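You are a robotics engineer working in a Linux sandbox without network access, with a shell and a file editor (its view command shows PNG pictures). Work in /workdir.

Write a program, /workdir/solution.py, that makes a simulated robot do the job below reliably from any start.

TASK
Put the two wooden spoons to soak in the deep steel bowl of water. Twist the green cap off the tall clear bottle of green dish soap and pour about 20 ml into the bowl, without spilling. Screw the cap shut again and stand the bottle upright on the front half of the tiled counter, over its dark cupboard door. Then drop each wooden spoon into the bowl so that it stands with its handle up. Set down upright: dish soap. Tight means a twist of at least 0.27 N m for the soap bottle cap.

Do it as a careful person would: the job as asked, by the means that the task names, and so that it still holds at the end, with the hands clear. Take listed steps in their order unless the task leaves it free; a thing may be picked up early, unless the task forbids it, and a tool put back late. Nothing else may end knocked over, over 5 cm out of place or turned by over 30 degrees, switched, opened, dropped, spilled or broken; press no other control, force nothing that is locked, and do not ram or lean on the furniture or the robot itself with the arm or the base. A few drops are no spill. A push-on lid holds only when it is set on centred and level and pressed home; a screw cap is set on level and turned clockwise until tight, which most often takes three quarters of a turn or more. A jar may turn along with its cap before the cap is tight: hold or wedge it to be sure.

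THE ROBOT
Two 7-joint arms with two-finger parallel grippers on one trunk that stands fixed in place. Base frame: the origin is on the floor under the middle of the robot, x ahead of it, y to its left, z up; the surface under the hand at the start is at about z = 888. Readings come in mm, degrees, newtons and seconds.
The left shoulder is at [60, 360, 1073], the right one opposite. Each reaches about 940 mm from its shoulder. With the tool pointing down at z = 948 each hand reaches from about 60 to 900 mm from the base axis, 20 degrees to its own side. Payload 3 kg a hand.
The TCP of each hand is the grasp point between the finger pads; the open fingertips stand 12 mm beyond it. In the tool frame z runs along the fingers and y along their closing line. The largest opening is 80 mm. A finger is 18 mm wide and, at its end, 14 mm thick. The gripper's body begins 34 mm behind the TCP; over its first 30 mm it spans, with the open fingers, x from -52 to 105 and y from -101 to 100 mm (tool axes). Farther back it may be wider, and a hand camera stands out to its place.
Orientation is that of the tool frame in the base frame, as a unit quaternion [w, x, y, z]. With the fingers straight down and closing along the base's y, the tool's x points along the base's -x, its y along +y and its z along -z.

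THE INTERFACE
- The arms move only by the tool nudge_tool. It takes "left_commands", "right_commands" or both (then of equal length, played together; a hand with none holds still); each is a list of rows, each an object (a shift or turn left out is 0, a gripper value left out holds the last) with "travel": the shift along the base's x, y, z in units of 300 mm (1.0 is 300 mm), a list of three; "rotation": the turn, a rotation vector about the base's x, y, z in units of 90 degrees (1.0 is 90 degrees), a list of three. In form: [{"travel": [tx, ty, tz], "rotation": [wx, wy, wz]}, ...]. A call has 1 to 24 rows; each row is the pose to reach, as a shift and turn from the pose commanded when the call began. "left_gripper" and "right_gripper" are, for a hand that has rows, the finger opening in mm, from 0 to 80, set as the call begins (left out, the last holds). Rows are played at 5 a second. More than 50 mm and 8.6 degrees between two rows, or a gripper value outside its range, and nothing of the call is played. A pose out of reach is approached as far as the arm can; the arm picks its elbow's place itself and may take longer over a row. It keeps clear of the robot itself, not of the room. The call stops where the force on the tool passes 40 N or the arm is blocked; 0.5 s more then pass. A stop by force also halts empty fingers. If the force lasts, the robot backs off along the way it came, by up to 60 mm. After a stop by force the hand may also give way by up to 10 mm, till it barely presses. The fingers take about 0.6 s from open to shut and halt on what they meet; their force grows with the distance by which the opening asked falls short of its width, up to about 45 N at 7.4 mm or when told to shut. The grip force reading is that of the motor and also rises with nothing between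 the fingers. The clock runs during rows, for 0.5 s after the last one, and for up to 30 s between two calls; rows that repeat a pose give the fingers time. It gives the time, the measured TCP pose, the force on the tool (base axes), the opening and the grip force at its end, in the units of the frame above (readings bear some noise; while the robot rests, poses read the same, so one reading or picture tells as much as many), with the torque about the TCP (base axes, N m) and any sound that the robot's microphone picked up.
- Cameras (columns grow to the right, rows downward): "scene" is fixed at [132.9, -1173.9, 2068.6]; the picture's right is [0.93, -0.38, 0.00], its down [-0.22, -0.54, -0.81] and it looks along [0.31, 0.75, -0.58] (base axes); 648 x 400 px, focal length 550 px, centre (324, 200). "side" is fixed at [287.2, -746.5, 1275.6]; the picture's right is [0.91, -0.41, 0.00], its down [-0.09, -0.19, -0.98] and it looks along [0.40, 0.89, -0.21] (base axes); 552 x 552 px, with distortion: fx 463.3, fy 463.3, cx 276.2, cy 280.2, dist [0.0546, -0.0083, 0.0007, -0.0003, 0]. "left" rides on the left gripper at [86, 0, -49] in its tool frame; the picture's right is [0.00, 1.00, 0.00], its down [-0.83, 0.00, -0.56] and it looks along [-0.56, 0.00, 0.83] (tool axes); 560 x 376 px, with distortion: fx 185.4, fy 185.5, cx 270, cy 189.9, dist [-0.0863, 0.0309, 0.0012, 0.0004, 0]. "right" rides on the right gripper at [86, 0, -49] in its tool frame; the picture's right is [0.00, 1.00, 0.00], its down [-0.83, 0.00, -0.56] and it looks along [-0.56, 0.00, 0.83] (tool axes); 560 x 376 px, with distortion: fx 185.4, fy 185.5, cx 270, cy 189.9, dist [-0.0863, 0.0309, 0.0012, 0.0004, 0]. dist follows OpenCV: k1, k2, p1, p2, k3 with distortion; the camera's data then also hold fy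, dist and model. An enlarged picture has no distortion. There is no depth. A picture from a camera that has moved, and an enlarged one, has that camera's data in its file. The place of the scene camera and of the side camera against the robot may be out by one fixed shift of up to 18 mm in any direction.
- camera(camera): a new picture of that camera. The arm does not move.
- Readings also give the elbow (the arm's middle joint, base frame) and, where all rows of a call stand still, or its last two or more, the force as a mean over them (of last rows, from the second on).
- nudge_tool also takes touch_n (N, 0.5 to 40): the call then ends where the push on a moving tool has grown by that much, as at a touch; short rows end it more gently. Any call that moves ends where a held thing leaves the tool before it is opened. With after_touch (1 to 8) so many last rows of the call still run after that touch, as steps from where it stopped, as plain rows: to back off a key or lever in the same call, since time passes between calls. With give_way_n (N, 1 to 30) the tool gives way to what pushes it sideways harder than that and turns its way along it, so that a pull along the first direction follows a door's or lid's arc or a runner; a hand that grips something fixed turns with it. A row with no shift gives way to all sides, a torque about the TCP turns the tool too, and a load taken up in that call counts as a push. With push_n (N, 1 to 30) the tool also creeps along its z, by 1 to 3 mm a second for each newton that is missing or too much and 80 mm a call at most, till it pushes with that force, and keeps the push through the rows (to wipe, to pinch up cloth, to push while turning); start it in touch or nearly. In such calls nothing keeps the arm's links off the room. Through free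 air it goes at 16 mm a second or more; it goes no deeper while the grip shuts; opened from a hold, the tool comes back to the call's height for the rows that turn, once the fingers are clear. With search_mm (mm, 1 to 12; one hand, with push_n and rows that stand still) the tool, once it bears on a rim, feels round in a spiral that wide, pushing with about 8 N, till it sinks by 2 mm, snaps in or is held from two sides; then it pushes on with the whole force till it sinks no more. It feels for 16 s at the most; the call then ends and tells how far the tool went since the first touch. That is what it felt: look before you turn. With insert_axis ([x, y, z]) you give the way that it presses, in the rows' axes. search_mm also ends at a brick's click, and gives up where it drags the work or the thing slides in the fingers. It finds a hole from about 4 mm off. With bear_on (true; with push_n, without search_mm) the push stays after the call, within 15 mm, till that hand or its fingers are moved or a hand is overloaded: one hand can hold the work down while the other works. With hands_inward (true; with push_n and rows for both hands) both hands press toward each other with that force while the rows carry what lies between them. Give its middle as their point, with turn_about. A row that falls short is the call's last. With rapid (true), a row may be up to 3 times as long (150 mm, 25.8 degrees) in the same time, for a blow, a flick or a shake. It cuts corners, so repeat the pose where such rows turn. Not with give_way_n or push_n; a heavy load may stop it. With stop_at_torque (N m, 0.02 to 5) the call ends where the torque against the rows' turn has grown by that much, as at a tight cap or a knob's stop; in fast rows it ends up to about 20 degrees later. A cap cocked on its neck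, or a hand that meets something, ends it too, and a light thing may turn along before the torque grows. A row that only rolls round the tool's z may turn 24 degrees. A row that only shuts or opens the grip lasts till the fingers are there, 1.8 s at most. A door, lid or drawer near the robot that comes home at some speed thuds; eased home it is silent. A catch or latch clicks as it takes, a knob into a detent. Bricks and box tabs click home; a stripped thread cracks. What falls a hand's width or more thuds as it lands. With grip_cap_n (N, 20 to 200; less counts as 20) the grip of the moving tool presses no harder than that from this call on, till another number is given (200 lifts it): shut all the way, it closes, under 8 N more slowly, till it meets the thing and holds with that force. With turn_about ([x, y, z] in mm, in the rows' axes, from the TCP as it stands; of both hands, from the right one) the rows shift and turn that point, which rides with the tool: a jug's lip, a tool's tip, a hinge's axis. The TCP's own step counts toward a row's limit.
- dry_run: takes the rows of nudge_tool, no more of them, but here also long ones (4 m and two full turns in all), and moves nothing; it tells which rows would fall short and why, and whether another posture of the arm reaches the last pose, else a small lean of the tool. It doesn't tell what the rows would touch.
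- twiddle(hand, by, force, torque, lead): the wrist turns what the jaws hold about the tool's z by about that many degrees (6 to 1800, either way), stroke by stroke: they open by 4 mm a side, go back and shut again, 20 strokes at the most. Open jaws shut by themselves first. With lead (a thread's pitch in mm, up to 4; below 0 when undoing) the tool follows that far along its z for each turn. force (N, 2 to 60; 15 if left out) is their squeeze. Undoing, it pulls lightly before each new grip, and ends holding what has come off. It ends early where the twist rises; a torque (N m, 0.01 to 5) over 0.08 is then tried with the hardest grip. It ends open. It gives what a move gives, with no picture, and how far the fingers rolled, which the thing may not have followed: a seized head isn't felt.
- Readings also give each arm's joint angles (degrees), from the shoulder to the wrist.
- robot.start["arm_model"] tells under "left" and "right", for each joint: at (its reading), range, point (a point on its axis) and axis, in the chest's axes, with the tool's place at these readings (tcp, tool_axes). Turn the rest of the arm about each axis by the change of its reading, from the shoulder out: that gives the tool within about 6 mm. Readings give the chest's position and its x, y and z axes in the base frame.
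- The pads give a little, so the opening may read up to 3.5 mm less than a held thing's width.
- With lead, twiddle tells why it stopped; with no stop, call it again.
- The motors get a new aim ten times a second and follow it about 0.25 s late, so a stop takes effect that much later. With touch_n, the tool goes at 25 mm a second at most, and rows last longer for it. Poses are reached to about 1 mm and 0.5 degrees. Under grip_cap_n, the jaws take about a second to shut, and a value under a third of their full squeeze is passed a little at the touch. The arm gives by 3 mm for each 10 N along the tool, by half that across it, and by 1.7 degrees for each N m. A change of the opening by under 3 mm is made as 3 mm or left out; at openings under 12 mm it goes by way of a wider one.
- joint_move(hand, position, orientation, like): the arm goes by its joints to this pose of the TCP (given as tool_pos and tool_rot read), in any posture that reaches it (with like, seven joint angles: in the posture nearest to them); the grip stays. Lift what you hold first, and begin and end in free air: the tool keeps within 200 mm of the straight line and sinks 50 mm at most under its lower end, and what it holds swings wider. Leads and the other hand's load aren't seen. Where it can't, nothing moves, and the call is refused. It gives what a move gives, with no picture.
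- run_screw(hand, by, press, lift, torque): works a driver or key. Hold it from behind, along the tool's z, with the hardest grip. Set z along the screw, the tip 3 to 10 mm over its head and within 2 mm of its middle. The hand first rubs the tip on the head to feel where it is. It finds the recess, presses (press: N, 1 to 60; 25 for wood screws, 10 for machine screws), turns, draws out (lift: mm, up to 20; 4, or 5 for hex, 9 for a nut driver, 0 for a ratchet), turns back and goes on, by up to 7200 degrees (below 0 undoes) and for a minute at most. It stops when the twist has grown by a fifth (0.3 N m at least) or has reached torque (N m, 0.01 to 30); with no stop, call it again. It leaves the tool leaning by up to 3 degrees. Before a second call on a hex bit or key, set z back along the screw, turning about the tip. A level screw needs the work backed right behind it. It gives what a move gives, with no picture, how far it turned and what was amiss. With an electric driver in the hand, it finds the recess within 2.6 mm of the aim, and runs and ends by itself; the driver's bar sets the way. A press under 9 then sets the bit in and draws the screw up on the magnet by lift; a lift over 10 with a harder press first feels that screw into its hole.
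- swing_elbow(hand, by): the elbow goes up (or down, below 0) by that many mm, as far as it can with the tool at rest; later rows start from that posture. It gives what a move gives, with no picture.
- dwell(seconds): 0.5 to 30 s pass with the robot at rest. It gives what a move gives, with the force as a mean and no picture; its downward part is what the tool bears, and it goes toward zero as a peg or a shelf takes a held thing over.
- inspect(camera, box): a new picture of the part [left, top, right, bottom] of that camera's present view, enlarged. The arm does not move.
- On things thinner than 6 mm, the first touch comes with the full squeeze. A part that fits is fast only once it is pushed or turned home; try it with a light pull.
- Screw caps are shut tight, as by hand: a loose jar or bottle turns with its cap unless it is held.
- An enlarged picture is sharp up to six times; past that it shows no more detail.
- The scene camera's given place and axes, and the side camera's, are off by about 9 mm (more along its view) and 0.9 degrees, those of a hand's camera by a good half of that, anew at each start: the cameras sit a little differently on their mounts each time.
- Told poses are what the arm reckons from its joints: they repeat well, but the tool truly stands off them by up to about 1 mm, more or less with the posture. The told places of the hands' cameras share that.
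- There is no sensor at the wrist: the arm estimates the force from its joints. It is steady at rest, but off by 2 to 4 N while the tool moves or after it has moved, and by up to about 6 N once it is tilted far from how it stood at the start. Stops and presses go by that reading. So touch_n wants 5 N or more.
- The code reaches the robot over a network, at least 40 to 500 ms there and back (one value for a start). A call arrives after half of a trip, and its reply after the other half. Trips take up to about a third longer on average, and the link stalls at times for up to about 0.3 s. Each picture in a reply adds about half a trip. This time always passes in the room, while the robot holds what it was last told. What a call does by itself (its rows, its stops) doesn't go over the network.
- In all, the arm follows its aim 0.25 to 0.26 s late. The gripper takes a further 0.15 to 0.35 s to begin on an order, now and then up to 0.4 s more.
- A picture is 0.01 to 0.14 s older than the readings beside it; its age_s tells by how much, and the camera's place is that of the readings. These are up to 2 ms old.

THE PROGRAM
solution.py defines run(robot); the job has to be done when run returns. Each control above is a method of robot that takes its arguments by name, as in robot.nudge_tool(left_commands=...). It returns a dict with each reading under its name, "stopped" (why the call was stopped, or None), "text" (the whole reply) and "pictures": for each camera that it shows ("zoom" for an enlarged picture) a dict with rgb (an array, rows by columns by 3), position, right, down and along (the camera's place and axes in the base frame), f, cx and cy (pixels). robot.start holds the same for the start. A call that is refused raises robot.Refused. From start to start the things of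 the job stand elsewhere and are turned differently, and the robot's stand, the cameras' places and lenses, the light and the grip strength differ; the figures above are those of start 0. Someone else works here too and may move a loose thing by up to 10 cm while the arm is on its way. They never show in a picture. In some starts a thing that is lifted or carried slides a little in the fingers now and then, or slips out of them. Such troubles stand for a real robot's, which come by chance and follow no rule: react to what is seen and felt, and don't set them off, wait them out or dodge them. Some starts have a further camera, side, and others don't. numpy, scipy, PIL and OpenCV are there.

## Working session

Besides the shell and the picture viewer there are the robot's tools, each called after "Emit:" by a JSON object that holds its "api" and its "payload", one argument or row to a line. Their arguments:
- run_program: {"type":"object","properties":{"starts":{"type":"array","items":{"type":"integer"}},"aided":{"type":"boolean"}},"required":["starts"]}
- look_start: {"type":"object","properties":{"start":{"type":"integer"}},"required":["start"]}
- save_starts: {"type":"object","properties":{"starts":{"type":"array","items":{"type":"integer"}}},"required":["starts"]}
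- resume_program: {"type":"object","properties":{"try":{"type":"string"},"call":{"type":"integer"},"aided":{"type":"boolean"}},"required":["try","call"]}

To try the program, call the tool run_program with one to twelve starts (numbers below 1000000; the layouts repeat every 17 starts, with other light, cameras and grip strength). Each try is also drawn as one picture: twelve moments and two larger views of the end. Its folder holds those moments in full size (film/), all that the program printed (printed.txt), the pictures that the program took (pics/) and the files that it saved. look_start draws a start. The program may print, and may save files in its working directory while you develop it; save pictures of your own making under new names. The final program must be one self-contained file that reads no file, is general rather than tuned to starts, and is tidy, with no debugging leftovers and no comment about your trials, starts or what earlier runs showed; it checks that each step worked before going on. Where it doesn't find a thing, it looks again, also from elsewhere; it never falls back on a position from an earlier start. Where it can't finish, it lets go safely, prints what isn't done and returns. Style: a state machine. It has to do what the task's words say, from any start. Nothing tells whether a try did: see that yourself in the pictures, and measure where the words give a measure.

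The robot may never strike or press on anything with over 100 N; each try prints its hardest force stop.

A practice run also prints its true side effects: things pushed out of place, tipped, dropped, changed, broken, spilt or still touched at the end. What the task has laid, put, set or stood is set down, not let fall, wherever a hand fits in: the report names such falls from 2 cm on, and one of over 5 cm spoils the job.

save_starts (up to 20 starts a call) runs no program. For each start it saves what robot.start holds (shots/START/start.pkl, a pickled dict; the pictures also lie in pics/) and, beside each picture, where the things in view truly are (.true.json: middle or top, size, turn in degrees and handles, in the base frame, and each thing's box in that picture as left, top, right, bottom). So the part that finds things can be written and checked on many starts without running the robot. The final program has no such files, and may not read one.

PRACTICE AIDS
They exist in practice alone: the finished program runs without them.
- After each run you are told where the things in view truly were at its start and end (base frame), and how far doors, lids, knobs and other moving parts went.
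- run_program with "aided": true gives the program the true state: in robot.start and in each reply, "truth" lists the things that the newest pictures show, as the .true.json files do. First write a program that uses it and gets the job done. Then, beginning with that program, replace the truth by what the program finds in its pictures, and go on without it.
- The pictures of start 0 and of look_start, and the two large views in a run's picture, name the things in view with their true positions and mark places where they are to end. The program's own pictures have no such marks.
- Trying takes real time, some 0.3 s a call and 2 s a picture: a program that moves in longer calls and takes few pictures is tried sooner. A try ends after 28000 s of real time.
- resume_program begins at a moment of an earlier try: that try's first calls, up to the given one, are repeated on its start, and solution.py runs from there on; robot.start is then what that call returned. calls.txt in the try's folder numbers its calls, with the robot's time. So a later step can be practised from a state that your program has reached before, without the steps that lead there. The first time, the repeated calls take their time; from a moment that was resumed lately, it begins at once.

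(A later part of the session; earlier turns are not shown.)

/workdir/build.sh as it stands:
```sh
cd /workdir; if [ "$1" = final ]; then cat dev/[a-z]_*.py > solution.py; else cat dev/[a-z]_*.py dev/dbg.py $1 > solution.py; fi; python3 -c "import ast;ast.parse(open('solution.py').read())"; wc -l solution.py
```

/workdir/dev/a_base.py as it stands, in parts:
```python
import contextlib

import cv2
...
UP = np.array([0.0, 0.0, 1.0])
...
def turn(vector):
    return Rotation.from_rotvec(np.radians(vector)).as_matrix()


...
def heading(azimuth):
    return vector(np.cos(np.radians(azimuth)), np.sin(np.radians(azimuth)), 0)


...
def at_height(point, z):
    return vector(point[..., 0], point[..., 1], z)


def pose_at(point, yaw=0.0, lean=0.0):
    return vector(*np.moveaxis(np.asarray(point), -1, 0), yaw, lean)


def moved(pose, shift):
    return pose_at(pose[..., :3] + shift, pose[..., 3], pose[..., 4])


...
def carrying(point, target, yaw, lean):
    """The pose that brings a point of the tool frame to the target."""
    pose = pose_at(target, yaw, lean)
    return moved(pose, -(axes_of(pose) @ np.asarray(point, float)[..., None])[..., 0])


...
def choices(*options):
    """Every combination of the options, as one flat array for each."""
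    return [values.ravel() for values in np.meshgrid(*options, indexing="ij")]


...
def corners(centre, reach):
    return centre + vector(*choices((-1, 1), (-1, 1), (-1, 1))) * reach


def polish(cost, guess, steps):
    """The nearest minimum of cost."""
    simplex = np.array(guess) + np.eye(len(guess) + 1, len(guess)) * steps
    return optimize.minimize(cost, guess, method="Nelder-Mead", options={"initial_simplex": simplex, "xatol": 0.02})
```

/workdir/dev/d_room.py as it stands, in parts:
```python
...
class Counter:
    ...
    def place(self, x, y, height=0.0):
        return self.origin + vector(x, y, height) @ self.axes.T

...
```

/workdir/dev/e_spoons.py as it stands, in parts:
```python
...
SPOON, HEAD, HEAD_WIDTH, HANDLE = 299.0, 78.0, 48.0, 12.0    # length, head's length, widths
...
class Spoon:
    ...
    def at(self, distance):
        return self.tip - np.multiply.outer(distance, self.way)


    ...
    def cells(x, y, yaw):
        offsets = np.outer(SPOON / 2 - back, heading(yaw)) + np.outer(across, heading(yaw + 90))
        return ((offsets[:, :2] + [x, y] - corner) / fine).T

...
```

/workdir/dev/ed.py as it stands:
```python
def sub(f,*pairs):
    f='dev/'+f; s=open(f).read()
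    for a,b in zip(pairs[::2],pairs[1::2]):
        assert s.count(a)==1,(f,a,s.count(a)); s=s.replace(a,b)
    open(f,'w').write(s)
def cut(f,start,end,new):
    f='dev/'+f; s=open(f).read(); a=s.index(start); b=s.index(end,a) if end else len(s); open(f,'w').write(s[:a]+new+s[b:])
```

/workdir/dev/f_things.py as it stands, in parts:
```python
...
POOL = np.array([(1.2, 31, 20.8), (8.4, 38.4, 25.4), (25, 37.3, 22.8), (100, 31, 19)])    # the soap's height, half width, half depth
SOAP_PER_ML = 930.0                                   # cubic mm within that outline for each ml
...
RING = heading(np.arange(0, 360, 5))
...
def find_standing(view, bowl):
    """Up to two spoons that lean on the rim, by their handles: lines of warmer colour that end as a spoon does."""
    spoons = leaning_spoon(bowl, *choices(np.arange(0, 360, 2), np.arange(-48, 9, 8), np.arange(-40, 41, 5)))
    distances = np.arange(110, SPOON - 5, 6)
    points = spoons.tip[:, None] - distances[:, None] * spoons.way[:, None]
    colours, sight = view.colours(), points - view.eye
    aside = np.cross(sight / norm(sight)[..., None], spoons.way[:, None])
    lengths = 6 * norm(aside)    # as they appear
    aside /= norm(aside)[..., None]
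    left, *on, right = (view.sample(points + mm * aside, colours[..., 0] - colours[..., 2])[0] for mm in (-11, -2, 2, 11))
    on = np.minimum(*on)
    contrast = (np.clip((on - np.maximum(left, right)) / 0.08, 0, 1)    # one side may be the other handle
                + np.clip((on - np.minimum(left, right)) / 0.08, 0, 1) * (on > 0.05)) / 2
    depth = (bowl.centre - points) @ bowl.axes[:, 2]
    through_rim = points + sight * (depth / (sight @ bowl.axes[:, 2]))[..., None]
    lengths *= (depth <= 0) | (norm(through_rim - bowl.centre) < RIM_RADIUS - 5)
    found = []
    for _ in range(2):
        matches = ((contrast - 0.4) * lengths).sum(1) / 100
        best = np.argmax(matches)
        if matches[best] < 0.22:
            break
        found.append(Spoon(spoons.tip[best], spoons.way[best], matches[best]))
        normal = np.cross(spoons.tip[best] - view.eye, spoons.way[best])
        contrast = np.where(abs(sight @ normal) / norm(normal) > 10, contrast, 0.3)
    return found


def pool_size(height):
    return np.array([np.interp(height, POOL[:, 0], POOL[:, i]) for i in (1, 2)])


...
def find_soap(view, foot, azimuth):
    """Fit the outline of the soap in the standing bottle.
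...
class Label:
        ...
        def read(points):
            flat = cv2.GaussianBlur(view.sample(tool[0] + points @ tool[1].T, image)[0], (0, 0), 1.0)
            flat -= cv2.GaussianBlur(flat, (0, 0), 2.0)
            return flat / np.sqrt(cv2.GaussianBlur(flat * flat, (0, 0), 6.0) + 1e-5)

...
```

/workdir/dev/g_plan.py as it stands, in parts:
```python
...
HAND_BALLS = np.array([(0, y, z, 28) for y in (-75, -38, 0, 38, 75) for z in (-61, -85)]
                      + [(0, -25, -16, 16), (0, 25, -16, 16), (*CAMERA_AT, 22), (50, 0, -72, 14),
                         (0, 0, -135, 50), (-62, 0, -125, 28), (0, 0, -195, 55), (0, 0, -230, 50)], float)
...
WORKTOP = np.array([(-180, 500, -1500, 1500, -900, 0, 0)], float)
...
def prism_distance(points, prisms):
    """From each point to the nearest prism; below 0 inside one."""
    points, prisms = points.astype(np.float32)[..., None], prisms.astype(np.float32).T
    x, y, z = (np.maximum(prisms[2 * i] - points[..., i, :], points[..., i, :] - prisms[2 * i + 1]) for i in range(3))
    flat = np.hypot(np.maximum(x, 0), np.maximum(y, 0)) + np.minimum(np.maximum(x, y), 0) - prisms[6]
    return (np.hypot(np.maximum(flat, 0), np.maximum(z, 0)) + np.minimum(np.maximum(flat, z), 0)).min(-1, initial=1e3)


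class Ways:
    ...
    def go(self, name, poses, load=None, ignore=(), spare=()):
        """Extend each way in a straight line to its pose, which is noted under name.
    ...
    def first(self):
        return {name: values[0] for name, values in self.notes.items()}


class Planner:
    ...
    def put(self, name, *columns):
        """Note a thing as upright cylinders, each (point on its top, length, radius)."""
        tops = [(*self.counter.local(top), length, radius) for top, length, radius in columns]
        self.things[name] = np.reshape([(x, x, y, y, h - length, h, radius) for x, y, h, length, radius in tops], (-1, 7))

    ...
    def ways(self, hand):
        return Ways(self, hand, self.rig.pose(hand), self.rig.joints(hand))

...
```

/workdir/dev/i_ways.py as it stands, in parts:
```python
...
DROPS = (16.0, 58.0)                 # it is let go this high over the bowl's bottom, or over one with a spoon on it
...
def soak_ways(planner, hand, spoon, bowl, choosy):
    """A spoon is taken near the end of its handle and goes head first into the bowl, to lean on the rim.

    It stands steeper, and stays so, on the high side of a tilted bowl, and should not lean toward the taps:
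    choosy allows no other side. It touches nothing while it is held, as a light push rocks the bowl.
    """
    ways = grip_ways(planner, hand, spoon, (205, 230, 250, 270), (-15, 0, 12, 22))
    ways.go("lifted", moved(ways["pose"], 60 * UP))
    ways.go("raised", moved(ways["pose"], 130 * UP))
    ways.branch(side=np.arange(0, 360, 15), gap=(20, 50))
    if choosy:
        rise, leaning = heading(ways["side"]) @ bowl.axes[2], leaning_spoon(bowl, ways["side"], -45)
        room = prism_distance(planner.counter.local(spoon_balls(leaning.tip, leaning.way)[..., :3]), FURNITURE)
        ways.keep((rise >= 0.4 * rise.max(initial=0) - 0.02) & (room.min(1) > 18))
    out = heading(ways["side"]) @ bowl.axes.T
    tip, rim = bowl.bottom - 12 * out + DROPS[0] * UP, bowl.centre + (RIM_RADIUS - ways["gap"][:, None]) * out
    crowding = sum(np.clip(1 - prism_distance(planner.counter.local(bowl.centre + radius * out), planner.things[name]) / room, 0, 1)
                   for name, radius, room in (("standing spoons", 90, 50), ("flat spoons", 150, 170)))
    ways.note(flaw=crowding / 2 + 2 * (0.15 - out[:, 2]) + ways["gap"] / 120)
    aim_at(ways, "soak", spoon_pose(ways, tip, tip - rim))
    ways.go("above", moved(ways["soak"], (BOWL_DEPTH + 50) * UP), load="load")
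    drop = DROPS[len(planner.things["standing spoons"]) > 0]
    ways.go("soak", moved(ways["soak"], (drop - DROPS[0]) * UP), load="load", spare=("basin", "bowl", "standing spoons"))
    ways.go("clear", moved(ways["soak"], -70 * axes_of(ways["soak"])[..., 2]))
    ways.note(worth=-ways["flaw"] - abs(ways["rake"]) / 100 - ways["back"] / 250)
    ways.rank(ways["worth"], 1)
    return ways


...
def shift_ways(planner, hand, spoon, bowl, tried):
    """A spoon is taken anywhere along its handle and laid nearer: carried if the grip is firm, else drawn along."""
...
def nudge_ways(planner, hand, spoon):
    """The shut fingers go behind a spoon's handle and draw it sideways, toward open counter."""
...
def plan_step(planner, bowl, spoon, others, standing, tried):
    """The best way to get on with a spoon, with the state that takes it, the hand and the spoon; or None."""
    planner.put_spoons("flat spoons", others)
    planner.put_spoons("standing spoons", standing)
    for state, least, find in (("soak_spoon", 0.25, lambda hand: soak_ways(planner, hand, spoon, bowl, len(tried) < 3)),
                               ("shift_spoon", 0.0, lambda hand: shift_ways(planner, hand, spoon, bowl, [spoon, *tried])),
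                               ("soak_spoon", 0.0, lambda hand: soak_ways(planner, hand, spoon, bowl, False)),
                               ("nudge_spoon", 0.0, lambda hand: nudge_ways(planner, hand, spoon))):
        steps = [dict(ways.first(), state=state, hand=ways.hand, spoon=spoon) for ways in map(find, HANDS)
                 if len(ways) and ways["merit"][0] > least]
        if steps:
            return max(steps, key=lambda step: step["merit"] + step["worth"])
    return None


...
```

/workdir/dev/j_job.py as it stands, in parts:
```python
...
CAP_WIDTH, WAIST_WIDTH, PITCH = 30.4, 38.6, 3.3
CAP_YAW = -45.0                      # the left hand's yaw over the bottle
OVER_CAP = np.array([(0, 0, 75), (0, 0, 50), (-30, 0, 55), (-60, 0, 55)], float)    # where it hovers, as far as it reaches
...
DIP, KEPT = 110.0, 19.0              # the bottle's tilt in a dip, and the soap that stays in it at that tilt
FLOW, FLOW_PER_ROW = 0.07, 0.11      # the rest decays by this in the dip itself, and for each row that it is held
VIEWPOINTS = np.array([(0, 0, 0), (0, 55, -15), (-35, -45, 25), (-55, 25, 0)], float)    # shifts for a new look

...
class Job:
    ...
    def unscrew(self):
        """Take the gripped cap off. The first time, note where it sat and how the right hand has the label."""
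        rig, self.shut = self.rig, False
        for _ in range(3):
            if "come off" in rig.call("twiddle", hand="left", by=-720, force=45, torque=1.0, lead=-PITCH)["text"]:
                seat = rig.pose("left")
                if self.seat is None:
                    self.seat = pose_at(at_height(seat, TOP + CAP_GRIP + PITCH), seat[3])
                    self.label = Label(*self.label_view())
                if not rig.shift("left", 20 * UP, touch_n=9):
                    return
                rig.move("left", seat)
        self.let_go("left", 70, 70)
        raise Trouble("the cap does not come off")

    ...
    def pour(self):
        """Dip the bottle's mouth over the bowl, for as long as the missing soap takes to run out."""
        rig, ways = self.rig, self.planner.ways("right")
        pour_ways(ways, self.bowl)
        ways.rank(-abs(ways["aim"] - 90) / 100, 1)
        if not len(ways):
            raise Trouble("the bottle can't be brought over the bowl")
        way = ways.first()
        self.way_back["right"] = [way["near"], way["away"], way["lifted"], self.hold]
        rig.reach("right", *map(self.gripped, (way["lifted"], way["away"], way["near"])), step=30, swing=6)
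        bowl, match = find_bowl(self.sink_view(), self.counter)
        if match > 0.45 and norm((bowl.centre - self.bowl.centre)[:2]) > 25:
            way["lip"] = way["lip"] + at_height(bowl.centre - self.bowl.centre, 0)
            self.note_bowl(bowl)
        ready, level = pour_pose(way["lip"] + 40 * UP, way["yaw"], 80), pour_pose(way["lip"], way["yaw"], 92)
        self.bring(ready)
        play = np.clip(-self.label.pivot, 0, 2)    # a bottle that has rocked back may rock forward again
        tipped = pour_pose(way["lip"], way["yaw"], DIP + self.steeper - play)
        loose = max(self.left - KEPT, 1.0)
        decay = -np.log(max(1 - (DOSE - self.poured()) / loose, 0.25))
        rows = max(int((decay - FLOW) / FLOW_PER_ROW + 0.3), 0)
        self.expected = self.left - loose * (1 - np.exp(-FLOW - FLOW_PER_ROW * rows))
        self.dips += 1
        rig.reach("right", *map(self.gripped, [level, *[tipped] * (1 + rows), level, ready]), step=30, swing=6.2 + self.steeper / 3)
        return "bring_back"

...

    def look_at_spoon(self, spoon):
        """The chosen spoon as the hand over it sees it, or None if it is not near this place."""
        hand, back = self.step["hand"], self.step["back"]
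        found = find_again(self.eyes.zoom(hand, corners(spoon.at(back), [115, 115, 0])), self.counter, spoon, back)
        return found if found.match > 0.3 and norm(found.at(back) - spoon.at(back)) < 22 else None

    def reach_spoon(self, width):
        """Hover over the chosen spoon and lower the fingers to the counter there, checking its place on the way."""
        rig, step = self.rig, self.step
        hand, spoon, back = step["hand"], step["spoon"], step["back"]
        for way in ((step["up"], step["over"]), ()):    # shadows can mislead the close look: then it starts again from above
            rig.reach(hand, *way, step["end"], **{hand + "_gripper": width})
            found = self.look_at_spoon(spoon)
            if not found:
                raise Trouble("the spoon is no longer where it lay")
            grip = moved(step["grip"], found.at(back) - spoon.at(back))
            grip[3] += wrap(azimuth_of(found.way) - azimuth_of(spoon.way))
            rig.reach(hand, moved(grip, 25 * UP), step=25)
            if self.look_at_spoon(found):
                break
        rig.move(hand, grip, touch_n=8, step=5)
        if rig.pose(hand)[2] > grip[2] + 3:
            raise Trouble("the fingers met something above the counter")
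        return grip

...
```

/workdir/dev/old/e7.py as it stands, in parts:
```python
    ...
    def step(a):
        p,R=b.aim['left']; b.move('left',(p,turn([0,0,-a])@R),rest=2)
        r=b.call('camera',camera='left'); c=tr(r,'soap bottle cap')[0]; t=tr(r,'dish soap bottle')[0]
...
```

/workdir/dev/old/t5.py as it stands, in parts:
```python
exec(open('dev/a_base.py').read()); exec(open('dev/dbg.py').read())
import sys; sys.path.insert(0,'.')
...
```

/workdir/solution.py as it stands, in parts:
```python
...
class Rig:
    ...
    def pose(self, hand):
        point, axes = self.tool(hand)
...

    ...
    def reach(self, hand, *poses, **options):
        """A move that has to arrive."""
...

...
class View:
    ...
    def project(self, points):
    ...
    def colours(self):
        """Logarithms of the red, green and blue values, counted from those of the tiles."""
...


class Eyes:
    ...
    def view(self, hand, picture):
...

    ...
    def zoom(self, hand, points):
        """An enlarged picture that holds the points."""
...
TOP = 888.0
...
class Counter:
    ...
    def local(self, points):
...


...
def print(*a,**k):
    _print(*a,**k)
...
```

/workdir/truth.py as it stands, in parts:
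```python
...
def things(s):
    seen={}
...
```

```bash
cd /workdir && python3 - <<'EOF'
exec(open('dev/ed.py').read())
sub('j_job.py','''FLOW, FLOW_PER_ROW = 0.07, 0.11      # the rest decays by this in the dip itself, and for each row that it is held
''','''FLOW, LAG = 0.128, 0.4               # the rest decays by this for each row that the dip is held, less so many rows
''','''        rows = max(int((decay - FLOW) / FLOW_PER_ROW + 0.3), 0)
        self.expected = self.left - loose * (1 - np.exp(-FLOW - FLOW_PER_ROW * rows))
''','''        rows = max(round(decay / FLOW + LAG), 1)
        self.expected = self.left - loose * (1 - np.exp(-FLOW * (rows - LAG)))
''','''    def look_at_spoon(self, spoon):
        """The chosen spoon as the hand over it sees it, or None if it is not near this place."""''','''    def look_at_spoon(self, spoon, within):
        """The chosen spoon as the hand over it sees it, or None if it is not that near its place."""''','''spoon.at(back)) < 22 else None''','''spoon.at(back)) < within else None''',
'found = self.look_at_spoon(spoon)','found = self.look_at_spoon(spoon, 22)','if self.look_at_spoon(found):','if self.look_at_spoon(found, 12):')
EOF
sh build.sh; python3 -m pyflakes --version; awk 'length>130' dev/[a-z]_*.py | wc -l;  awk 'length>120' dev/[a-z]_*.py | wc -l
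```

```text
1796 solution.py
3
26
python3.13: No module named pyflakes
```

View /workdir/runs/034_start2040/film.png

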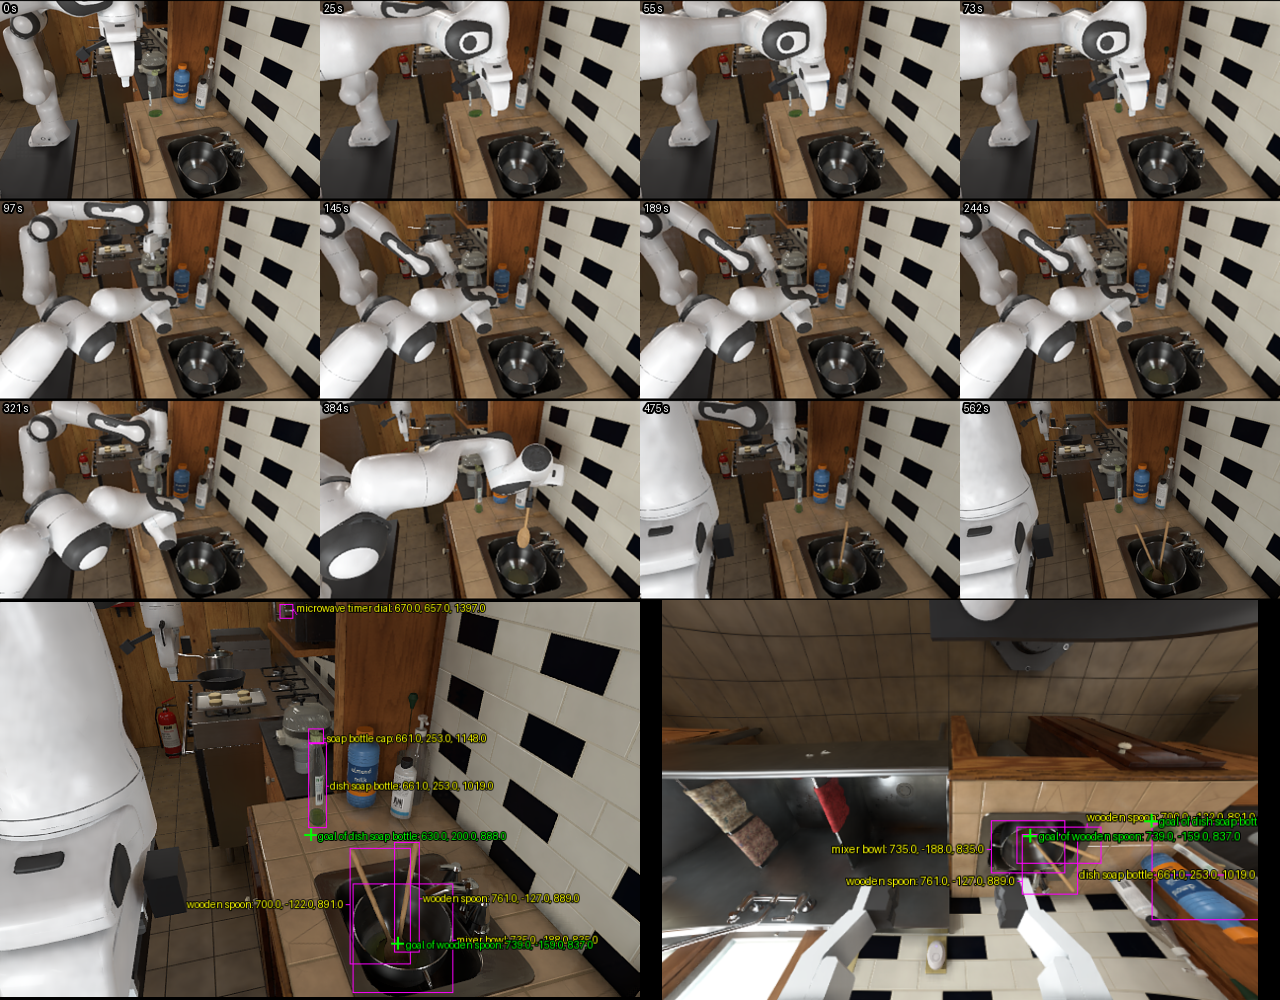

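```bash
cd /workdir && sh build.sh final && python3 - <<'EOF'
import ast,re,collections
src=open('solution.py').read(); t=ast.parse(src)
words=collections.Counter(re.findall(r'[A-Za-z_]\w*',src))
defs=set()
for n in ast.walk(t):
    if isinstance(n,(ast.FunctionDef,ast.ClassDef)): defs.add(n.name)
    if isinstance(n,ast.Attribute) and isinstance(n.ctx,ast.Store): defs.add(n.attr)
for n in t.body:
    for m in ast.walk(n) if isinstance(n,ast.Assign) else []:
        if isinstance(m,ast.Name) and isinstance(m.ctx,ast.Store): defs.add(m.id)
print('once:',[d for d in defs if words[d]<2])
loads={n.attr for n in ast.walk(t) if isinstance(n,ast.Attribute) and isinstance(n.ctx,ast.Load)}
print('attr never read',{n.attr for n in ast.walk(t) if isinstance(n,ast.Attribute) and isinstance(n.ctx,ast.Store)}-loads)
for f in ast.walk(t):
    if isinstance(f,ast.FunctionDef):
        st={n.id for n in ast.walk(f) if isinstance(n,ast.Name) and isinstance(n.ctx,ast.Store)}|{a.arg for a in f.args.args}
        ld={n.id for n in ast.walk(f) if isinstance(n,ast.Name) and isinstance(n.ctx,ast.Load)}
        if st-ld-{'_','self'}: print(f.name,st-ld-{'_','self'})
EOF
grep -n '.\{121,\}' dev/[a-z]_*.py
```

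```text
1711 solution.py
once: ['__getitem__', '__len__']
attr never read set()
dev/e_spoons.py:20:    """How much deeper in colour than the tiles round it each place of the counter is, 0 to 1, and where that is known."""
dev/e_spoons.py:93:        taken[tuple(np.clip(cells(*pose).T[patterns.max(0) > 0].round(), 0, np.array(wood.shape) - 1).astype(int).T)] = 1
dev/e_spoons.py:120:    fit = polish(mismatch, min(zip(*choices(np.arange(-48, 49, 8), np.arange(-16, 17, 4), (-5, 0, 5))), key=mismatch), 2).x
dev/f_things.py:7:POOL = np.array([(1.2, 31, 20.8), (8.4, 38.4, 25.4), (25, 37.3, 22.8), (100, 31, 19)])    # the soap's height, half width, half depth
dev/f_things.py:132:    left, *on, right = (view.sample(points + mm * aside, colours[..., 0] - colours[..., 2])[0] for mm in (-11, -2, 2, 11))
dev/f_things.py:156:    return float(np.pi * pool_size(np.linspace(POOL[0, 0], level, 100)).prod(0).mean() * (level - POOL[0, 0]) / SOAP_PER_ML)
dev/f_things.py:176:        shape = np.concatenate([RING * [*pool_size(z), 0] + z * UP for z in (POOL[0, 0], min(level, POOL[1, 0]), level)])
dev/f_things.py:177:        outline = view.project(foot + size * shape @ turn([0, 0, azimuth + twist]).T + ahead * heading(azimuth) + up * UP)
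dev/g_plan.py:57:        joints = np.c_[joints[:, :3], np.maximum(joints[:, 3], 33), joints[:, 4:]]    # a stretched elbow bends the usual way
dev/g_plan.py:80:        held = np.concatenate([np.broadcast_to(part, (len(joints), *part.shape[-2:])) for part in (HAND_BALLS, load)], 1)
dev/g_plan.py:175:        self.things[name] = np.reshape([(x, x, y, y, h - length, h, radius) for x, y, h, length, radius in tops], (-1, 7))
dev/g_plan.py:178:        self.put(name, *[(point + 9 * UP, 18, 9) for spoon in spoons for point in spoon.at(np.linspace(20, SPOON - 6, 12))])
dev/g_plan.py:186:        rooms = [3 * (prism_distance(local[:, :own], WORKTOP) - radii[:, :own])]    # its height is sure: less room will do
dev/g_plan.py:193:            rooms.append((spatial.distance.cdist(centres.reshape(-1, 3), others) - sizes).min(1).reshape(radii.shape) - radii)
dev/h_ways.py:69:    eye = foot + distance[:, None] * (np.sin(np.radians(rise))[:, None] * UP - np.cos(np.radians(rise))[:, None] * heading(yaw))
dev/i_ways.py:70:    crowding = sum(np.clip(1 - prism_distance(planner.counter.local(bowl.centre + radius * out), planner.things[name]) / room, 0, 1)
dev/i_ways.py:76:    ways.go("soak", moved(ways["soak"], (drop - DROPS[0]) * UP), load="load", spare=("basin", "bowl", "standing spoons"))
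dev/i_ways.py:150:                               ("shift_spoon", 0.0, lambda hand: shift_ways(planner, hand, spoon, bowl, [spoon, *tried])),
dev/j_job.py:8:OVER_CAP = np.array([(0, 0, 75), (0, 0, 50), (-30, 0, 55), (-60, 0, 55)], float)    # where it hovers, as far as it reaches
dev/j_job.py:74:        """Go to the first of the poses that has a free way. A hand that is hemmed in takes a step up and aside first."""
dev/j_job.py:314:        self.way_back["left"] = [way["above"], way["aside"], way["gauge"], pose_at(at_height(way["gauge"], TOP + 12), way["yaw"])]
dev/j_job.py:321:        """The soap in the standing bottle, and how far ahead it stands: by several looks unless the first is as expected."""
dev/j_job.py:326:            volume, ahead, misfit = find_soap(self.eyes.zoom("left", corners(foot + 12 * UP, [52, 52, 22])), foot, azimuth)
dev/j_job.py:349:        return carrying(self.label.slide * [1, 0, 1], pose[:3], pose[3], pose[4] - np.clip(self.label.pivot, -most, most))
dev/j_job.py:385:        rig.reach("right", *map(self.gripped, [level, *[tipped] * (1 + rows), level, ready]), step=30, swing=6.2 + self.steeper / 3)
dev/j_job.py:452:        for way in ((step["up"], step["over"]), ()):    # shadows can mislead the close look: then it starts again from above
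```

```bash
cd /workdir && cp solution.py /tmp/before_tidy.py && python3 - <<'EOF'
exec(open('dev/ed.py').read())
sub('e_spoons.py','''"""How much deeper in colour than the tiles round it each place of the counter is, 0 to 1, and where that is known."""''','''"""How much deeper in colour than the tiles round it each place is, 0 to 1, and where that is known."""''',
'''        taken[tuple(np.clip(cells(*pose).T[patterns.max(0) > 0].round(), 0, np.array(wood.shape) - 1).astype(int).T)] = 1
''','''        covered = np.clip(cells(*pose).T[patterns.max(0) > 0].round(), 0, np.array(wood.shape) - 1)
        taken[tuple(covered.astype(int).T)] = 1
''','''    fit = polish(mismatch, min(zip(*choices(np.arange(-48, 49, 8), np.arange(-16, 17, 4), (-5, 0, 5))), key=mismatch), 2).x
''','''    guesses = zip(*choices(np.arange(-48, 49, 8), np.arange(-16, 17, 4), (-5, 0, 5)))
    fit = polish(mismatch, min(guesses, key=mismatch), 2).x
''')
sub('f_things.py','''POOL = np.array([(1.2, 31, 20.8), (8.4, 38.4, 25.4), (25, 37.3, 22.8), (100, 31, 19)])    # the soap's height, half width, half depth
''','''POOL = np.array([(1.2, 31, 20.8), (8.4, 38.4, 25.4),  # the soap's outline: height, half width, half depth
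                 (25, 37.3, 22.8), (100, 31, 19)])
''','''    colours, sight = view.colours(), points - view.eye
''','''    (red, _, blue), sight = np.moveaxis(view.colours(), -1, 0), points - view.eye
''','colours[..., 0] - colours[..., 2])[0] for mm','red - blue)[0] for mm',
'''    return float(np.pi * pool_size(np.linspace(POOL[0, 0], level, 100)).prod(0).mean() * (level - POOL[0, 0]) / SOAP_PER_ML)
''','''    area = np.pi * pool_size(np.linspace(POOL[0, 0], level, 100)).prod(0).mean()
    return float(area * (level - POOL[0, 0]) / SOAP_PER_ML)
''','''        shape = np.concatenate([RING * [*pool_size(z), 0] + z * UP for z in (POOL[0, 0], min(level, POOL[1, 0]), level)])
        outline = view.project(foot + size * shape @ turn([0, 0, azimuth + twist]).T + ahead * heading(azimuth) + up * UP)
''','''        rings = [RING * [*pool_size(z), 0] + z * UP for z in (POOL[0, 0], min(level, POOL[1, 0]), level)]
        shape = size * np.concatenate(rings) @ turn([0, 0, azimuth + twist]).T
        outline = view.project(foot + shape + ahead * heading(azimuth) + up * UP)
''')
sub('g_plan.py','''        joints = np.c_[joints[:, :3], np.maximum(joints[:, 3], 33), joints[:, 4:]]    # a stretched elbow bends the usual way
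''','''        elbow = np.maximum(joints[:, 3], 33)    # a stretched elbow bends the usual way
        joints = np.c_[joints[:, :3], elbow, joints[:, 4:]]
''','''        held = np.concatenate([np.broadcast_to(part, (len(joints), *part.shape[-2:])) for part in (HAND_BALLS, load)], 1)
''','''        held = np.hstack([np.broadcast_to(part, (len(joints), *part.shape[-2:])) for part in (HAND_BALLS, load)])
''','''        self.things[name] = np.reshape([(x, x, y, y, h - length, h, radius) for x, y, h, length, radius in tops], (-1, 7))
''','''        prisms = [(x, x, y, y, height - length, height, radius) for x, y, height, length, radius in tops]
        self.things[name] = np.reshape(prisms, (-1, 7))
''','''        self.put(name, *[(point + 9 * UP, 18, 9) for spoon in spoons for point in spoon.at(np.linspace(20, SPOON - 6, 12))])
''','''        distances = np.linspace(20, SPOON - 6, 12)
        self.put(name, *[(point + 9 * UP, 18, 9) for spoon in spoons for point in spoon.at(distances)])
''','''        rooms = [3 * (prism_distance(local[:, :own], WORKTOP) - radii[:, :own])]    # its height is sure: less room will do
''','''        rooms = [3 * (prism_distance(local[:, :own], WORKTOP) - radii[:, :own])]    # its height is sure: less will do
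''','''            rooms.append((spatial.distance.cdist(centres.reshape(-1, 3), others) - sizes).min(1).reshape(radii.shape) - radii)
''','''            gaps = spatial.distance.cdist(centres.reshape(-1, 3), others) - sizes
            rooms.append(gaps.min(1).reshape(radii.shape) - radii)
''')
sub('h_ways.py','''    eye = foot + distance[:, None] * (np.sin(np.radians(rise))[:, None] * UP - np.cos(np.radians(rise))[:, None] * heading(yaw))
''','''    slope = np.radians(rise)[:, None]
    eye = foot + distance[:, None] * (np.sin(slope) * UP - np.cos(slope) * heading(yaw))
''')
sub('i_ways.py','''    crowding = sum(np.clip(1 - prism_distance(planner.counter.local(bowl.centre + radius * out), planner.things[name]) / room, 0, 1)
                   for name, radius, room in (("standing spoons", 90, 50), ("flat spoons", 150, 170)))
''','''    crowding = 0.0
    for name, radius, wanted in (("standing spoons", 90, 50), ("flat spoons", 150, 170)):
        room = prism_distance(planner.counter.local(bowl.centre + radius * out), planner.things[name])
        crowding += np.clip(1 - room / wanted, 0, 1)
''','''    drop = DROPS[len(planner.things["standing spoons"]) > 0]
    ways.go("soak", moved(ways["soak"], (drop - DROPS[0]) * UP), load="load", spare=("basin", "bowl", "standing spoons"))
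''','''    higher = DROPS[len(planner.things["standing spoons"]) > 0] - DROPS[0]
    ways.go("soak", moved(ways["soak"], higher * UP), load="load", spare=("basin", "bowl", "standing spoons"))
''','''    for state, least, find in (("soak_spoon", 0.25, lambda hand: soak_ways(planner, hand, spoon, bowl, len(tried) < 3)),
                               ("shift_spoon", 0.0, lambda hand: shift_ways(planner, hand, spoon, bowl, [spoon, *tried])),
                               ("soak_spoon", 0.0, lambda hand: soak_ways(planner, hand, spoon, bowl, False)),
                               ("nudge_spoon", 0.0, lambda hand: nudge_ways(planner, hand, spoon))):
''','''    for state, least, find in (
            ("soak_spoon", 0.25, lambda hand: soak_ways(planner, hand, spoon, bowl, len(tried) < 3)),
            ("shift_spoon", 0.0, lambda hand: shift_ways(planner, hand, spoon, bowl, [spoon, *tried])),
            ("soak_spoon", 0.0, lambda hand: soak_ways(planner, hand, spoon, bowl, False)),
            ("nudge_spoon", 0.0, lambda hand: nudge_ways(planner, hand, spoon))):
''')
sub('j_job.py','''# where it hovers, as far as it reaches''','''# where it hovers, if in reach''',
'''"""Go to the first of the poses that has a free way. A hand that is hemmed in takes a step up and aside first."""''','''"""Go to the first of the poses that has a free way. A hand that is hemmed in steps up and aside first."""''',
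'''        self.way_back["left"] = [way["above"], way["aside"], way["gauge"], pose_at(at_height(way["gauge"], TOP + 12), way["yaw"])]
''','''        on_counter = pose_at(at_height(way["gauge"], TOP + 12), way["yaw"])
        self.way_back["left"] = [way["above"], way["aside"], way["gauge"], on_counter]
''','''"""The soap in the standing bottle, and how far ahead it stands: by several looks unless the first is as expected."""''','''"""The soap in the standing bottle and how far ahead it stands, by several looks unless one is as expected."""''',
'''            volume, ahead, misfit = find_soap(self.eyes.zoom("left", corners(foot + 12 * UP, [52, 52, 22])), foot, azimuth)
''','''            view = self.eyes.zoom("left", corners(foot + 12 * UP, [52, 52, 22]))
            volume, ahead, misfit = find_soap(view, foot, azimuth)
''','''        return carrying(self.label.slide * [1, 0, 1], pose[:3], pose[3], pose[4] - np.clip(self.label.pivot, -most, most))
''','''        lean = pose[4] - np.clip(self.label.pivot, -most, most)
        return carrying(self.label.slide * [1, 0, 1], pose[:3], pose[3], lean)
''','''        rig.reach("right", *map(self.gripped, [level, *[tipped] * (1 + rows), level, ready]), step=30, swing=6.2 + self.steeper / 3)
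''','''        dip = [level, *[tipped] * (1 + rows), level, ready]
        rig.reach("right", *map(self.gripped, dip), step=30, swing=6.2 + self.steeper / 3)
''','''        for way in ((step["up"], step["over"]), ()):    # shadows can mislead the close look: then it starts again from above
''','''        for way in ((step["up"], step["over"]), ()):    # shadows can mislead the close look: then look from above again
''','''        rig.call''' if False else '''CAP_YAW = -45.0 ''','''CAP_YAW = -45.0 ''')
sub('a_base.py','import contextlib\n','''"""Soap the water in the steel bowl, shut the bottle and stand it by, then put both wooden spoons in to soak.

The job is a state machine (class Job, at the end). Before it stand the robot's controls, the finding of
things in the hand cameras' pictures, and the search for ways that keep the arms clear of the room.
"""
import contextlib
''')
EOF
grep -n '.\{121,\}' dev/[a-z]_*.py; sh build.sh; cat dev/t5.py | head -30; timeout 500 python3 dev/t5.py 0 6 | cut -c1-200
```

```text
1818 solution.py
exec(open('dev/fake.py').read())
for n in map(int,sys.argv[1:]) if len(sys.argv)>1 else range(17):
    C,rig,P,bowl,spoons,B=scene(n); P.put_spoons('flat spoons',spoons); foot,az=plan_work(P,bowl,spoons)
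    P.put("bottle", (foot + 215 * UP, 215, 40), (foot + 280 * UP, 70, 22))
    for o in HANDS: rig.reach(o,pose_at([min(330,C.origin[0]-130), 400 if o == "left" else -450, 1300]))
    line=f'L{n} G{C.origin[:2]} foot{C.local(foot)[:2]}'; tried=[]; standing=[]; t=time.time()
    for k in range(7):
        if not spoons: break
        try: w=plan_spoons(P,bowl,spoons,standing,tried); state,sp,h=w['state'],w['spoon'],w['hand']
        except Trouble as e: line+='\n   FAIL'; break
        spoons=[s for s in spoons if s is not sp]
        line+=f"\n   {state[:5]} {h[0]} {C.local(sp.at(149.5))[:2].round()} {azimuth_of(sp.way):.0f} m{w['merit']:.2f} d{w['back']} f{w['flip']} r{w['rake']}"
        if state=='soak_spoon':
            line+=f" s{w['side']} g{w['gap']}"; standing.append(leaning_spoon(bowl,w['side'],-30)); tried=[]
        elif state=='shift_spoon':
            tried.append(sp); tip=w['put'][:3]+axes_of(w['put'])@w['tip']; spoons.append(Spoon(tip,heading(w['put'][3]-90*(1-w['flip'])))); line+=f" lift{w['lift']} draw{w['draw']}"
        else:
            c=sp.at(w['back'])+(w['drawn']-w['grip'])[:3]*0.85; d=sp.at(50)-c; d/=norm(d); spoons.append(Spoon(sp.at(50)+50*d,d))
    print(line,' %.0fs'%(time.time()-t),flush=True)
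L0 G[630. 200.] foot[30. 50.]
   soak_ r [-116. -168.] -91 m1.00 d270 f-1 r12 s75 g20
   shift l [237. -87.] -3 m0.56 d230 f-1 r0 lift55 draw0
   soak_ r [  20. -115.] 30 m0.78 d250 f-1 r0 s45 g20  17s
L6 G[430. 150.] foot[70. 50.]
   soak_ r [ -65. -356.] -79 m0.84 d250 f1 r12 s90 g20
   nudge r [ 353. -195.] -77 m0.22 d205 f1 r22
   soak_ r [ 309. -218.] -48 m0.64 d205 f1 r0 s60 g20  14s
```

```bash
cd /workdir && sh build.sh final && cp solution.py /tmp/final_v1.py; grep -n "open(\|pickle\|truth" solution.py
```

```text
1733 solution.py
```

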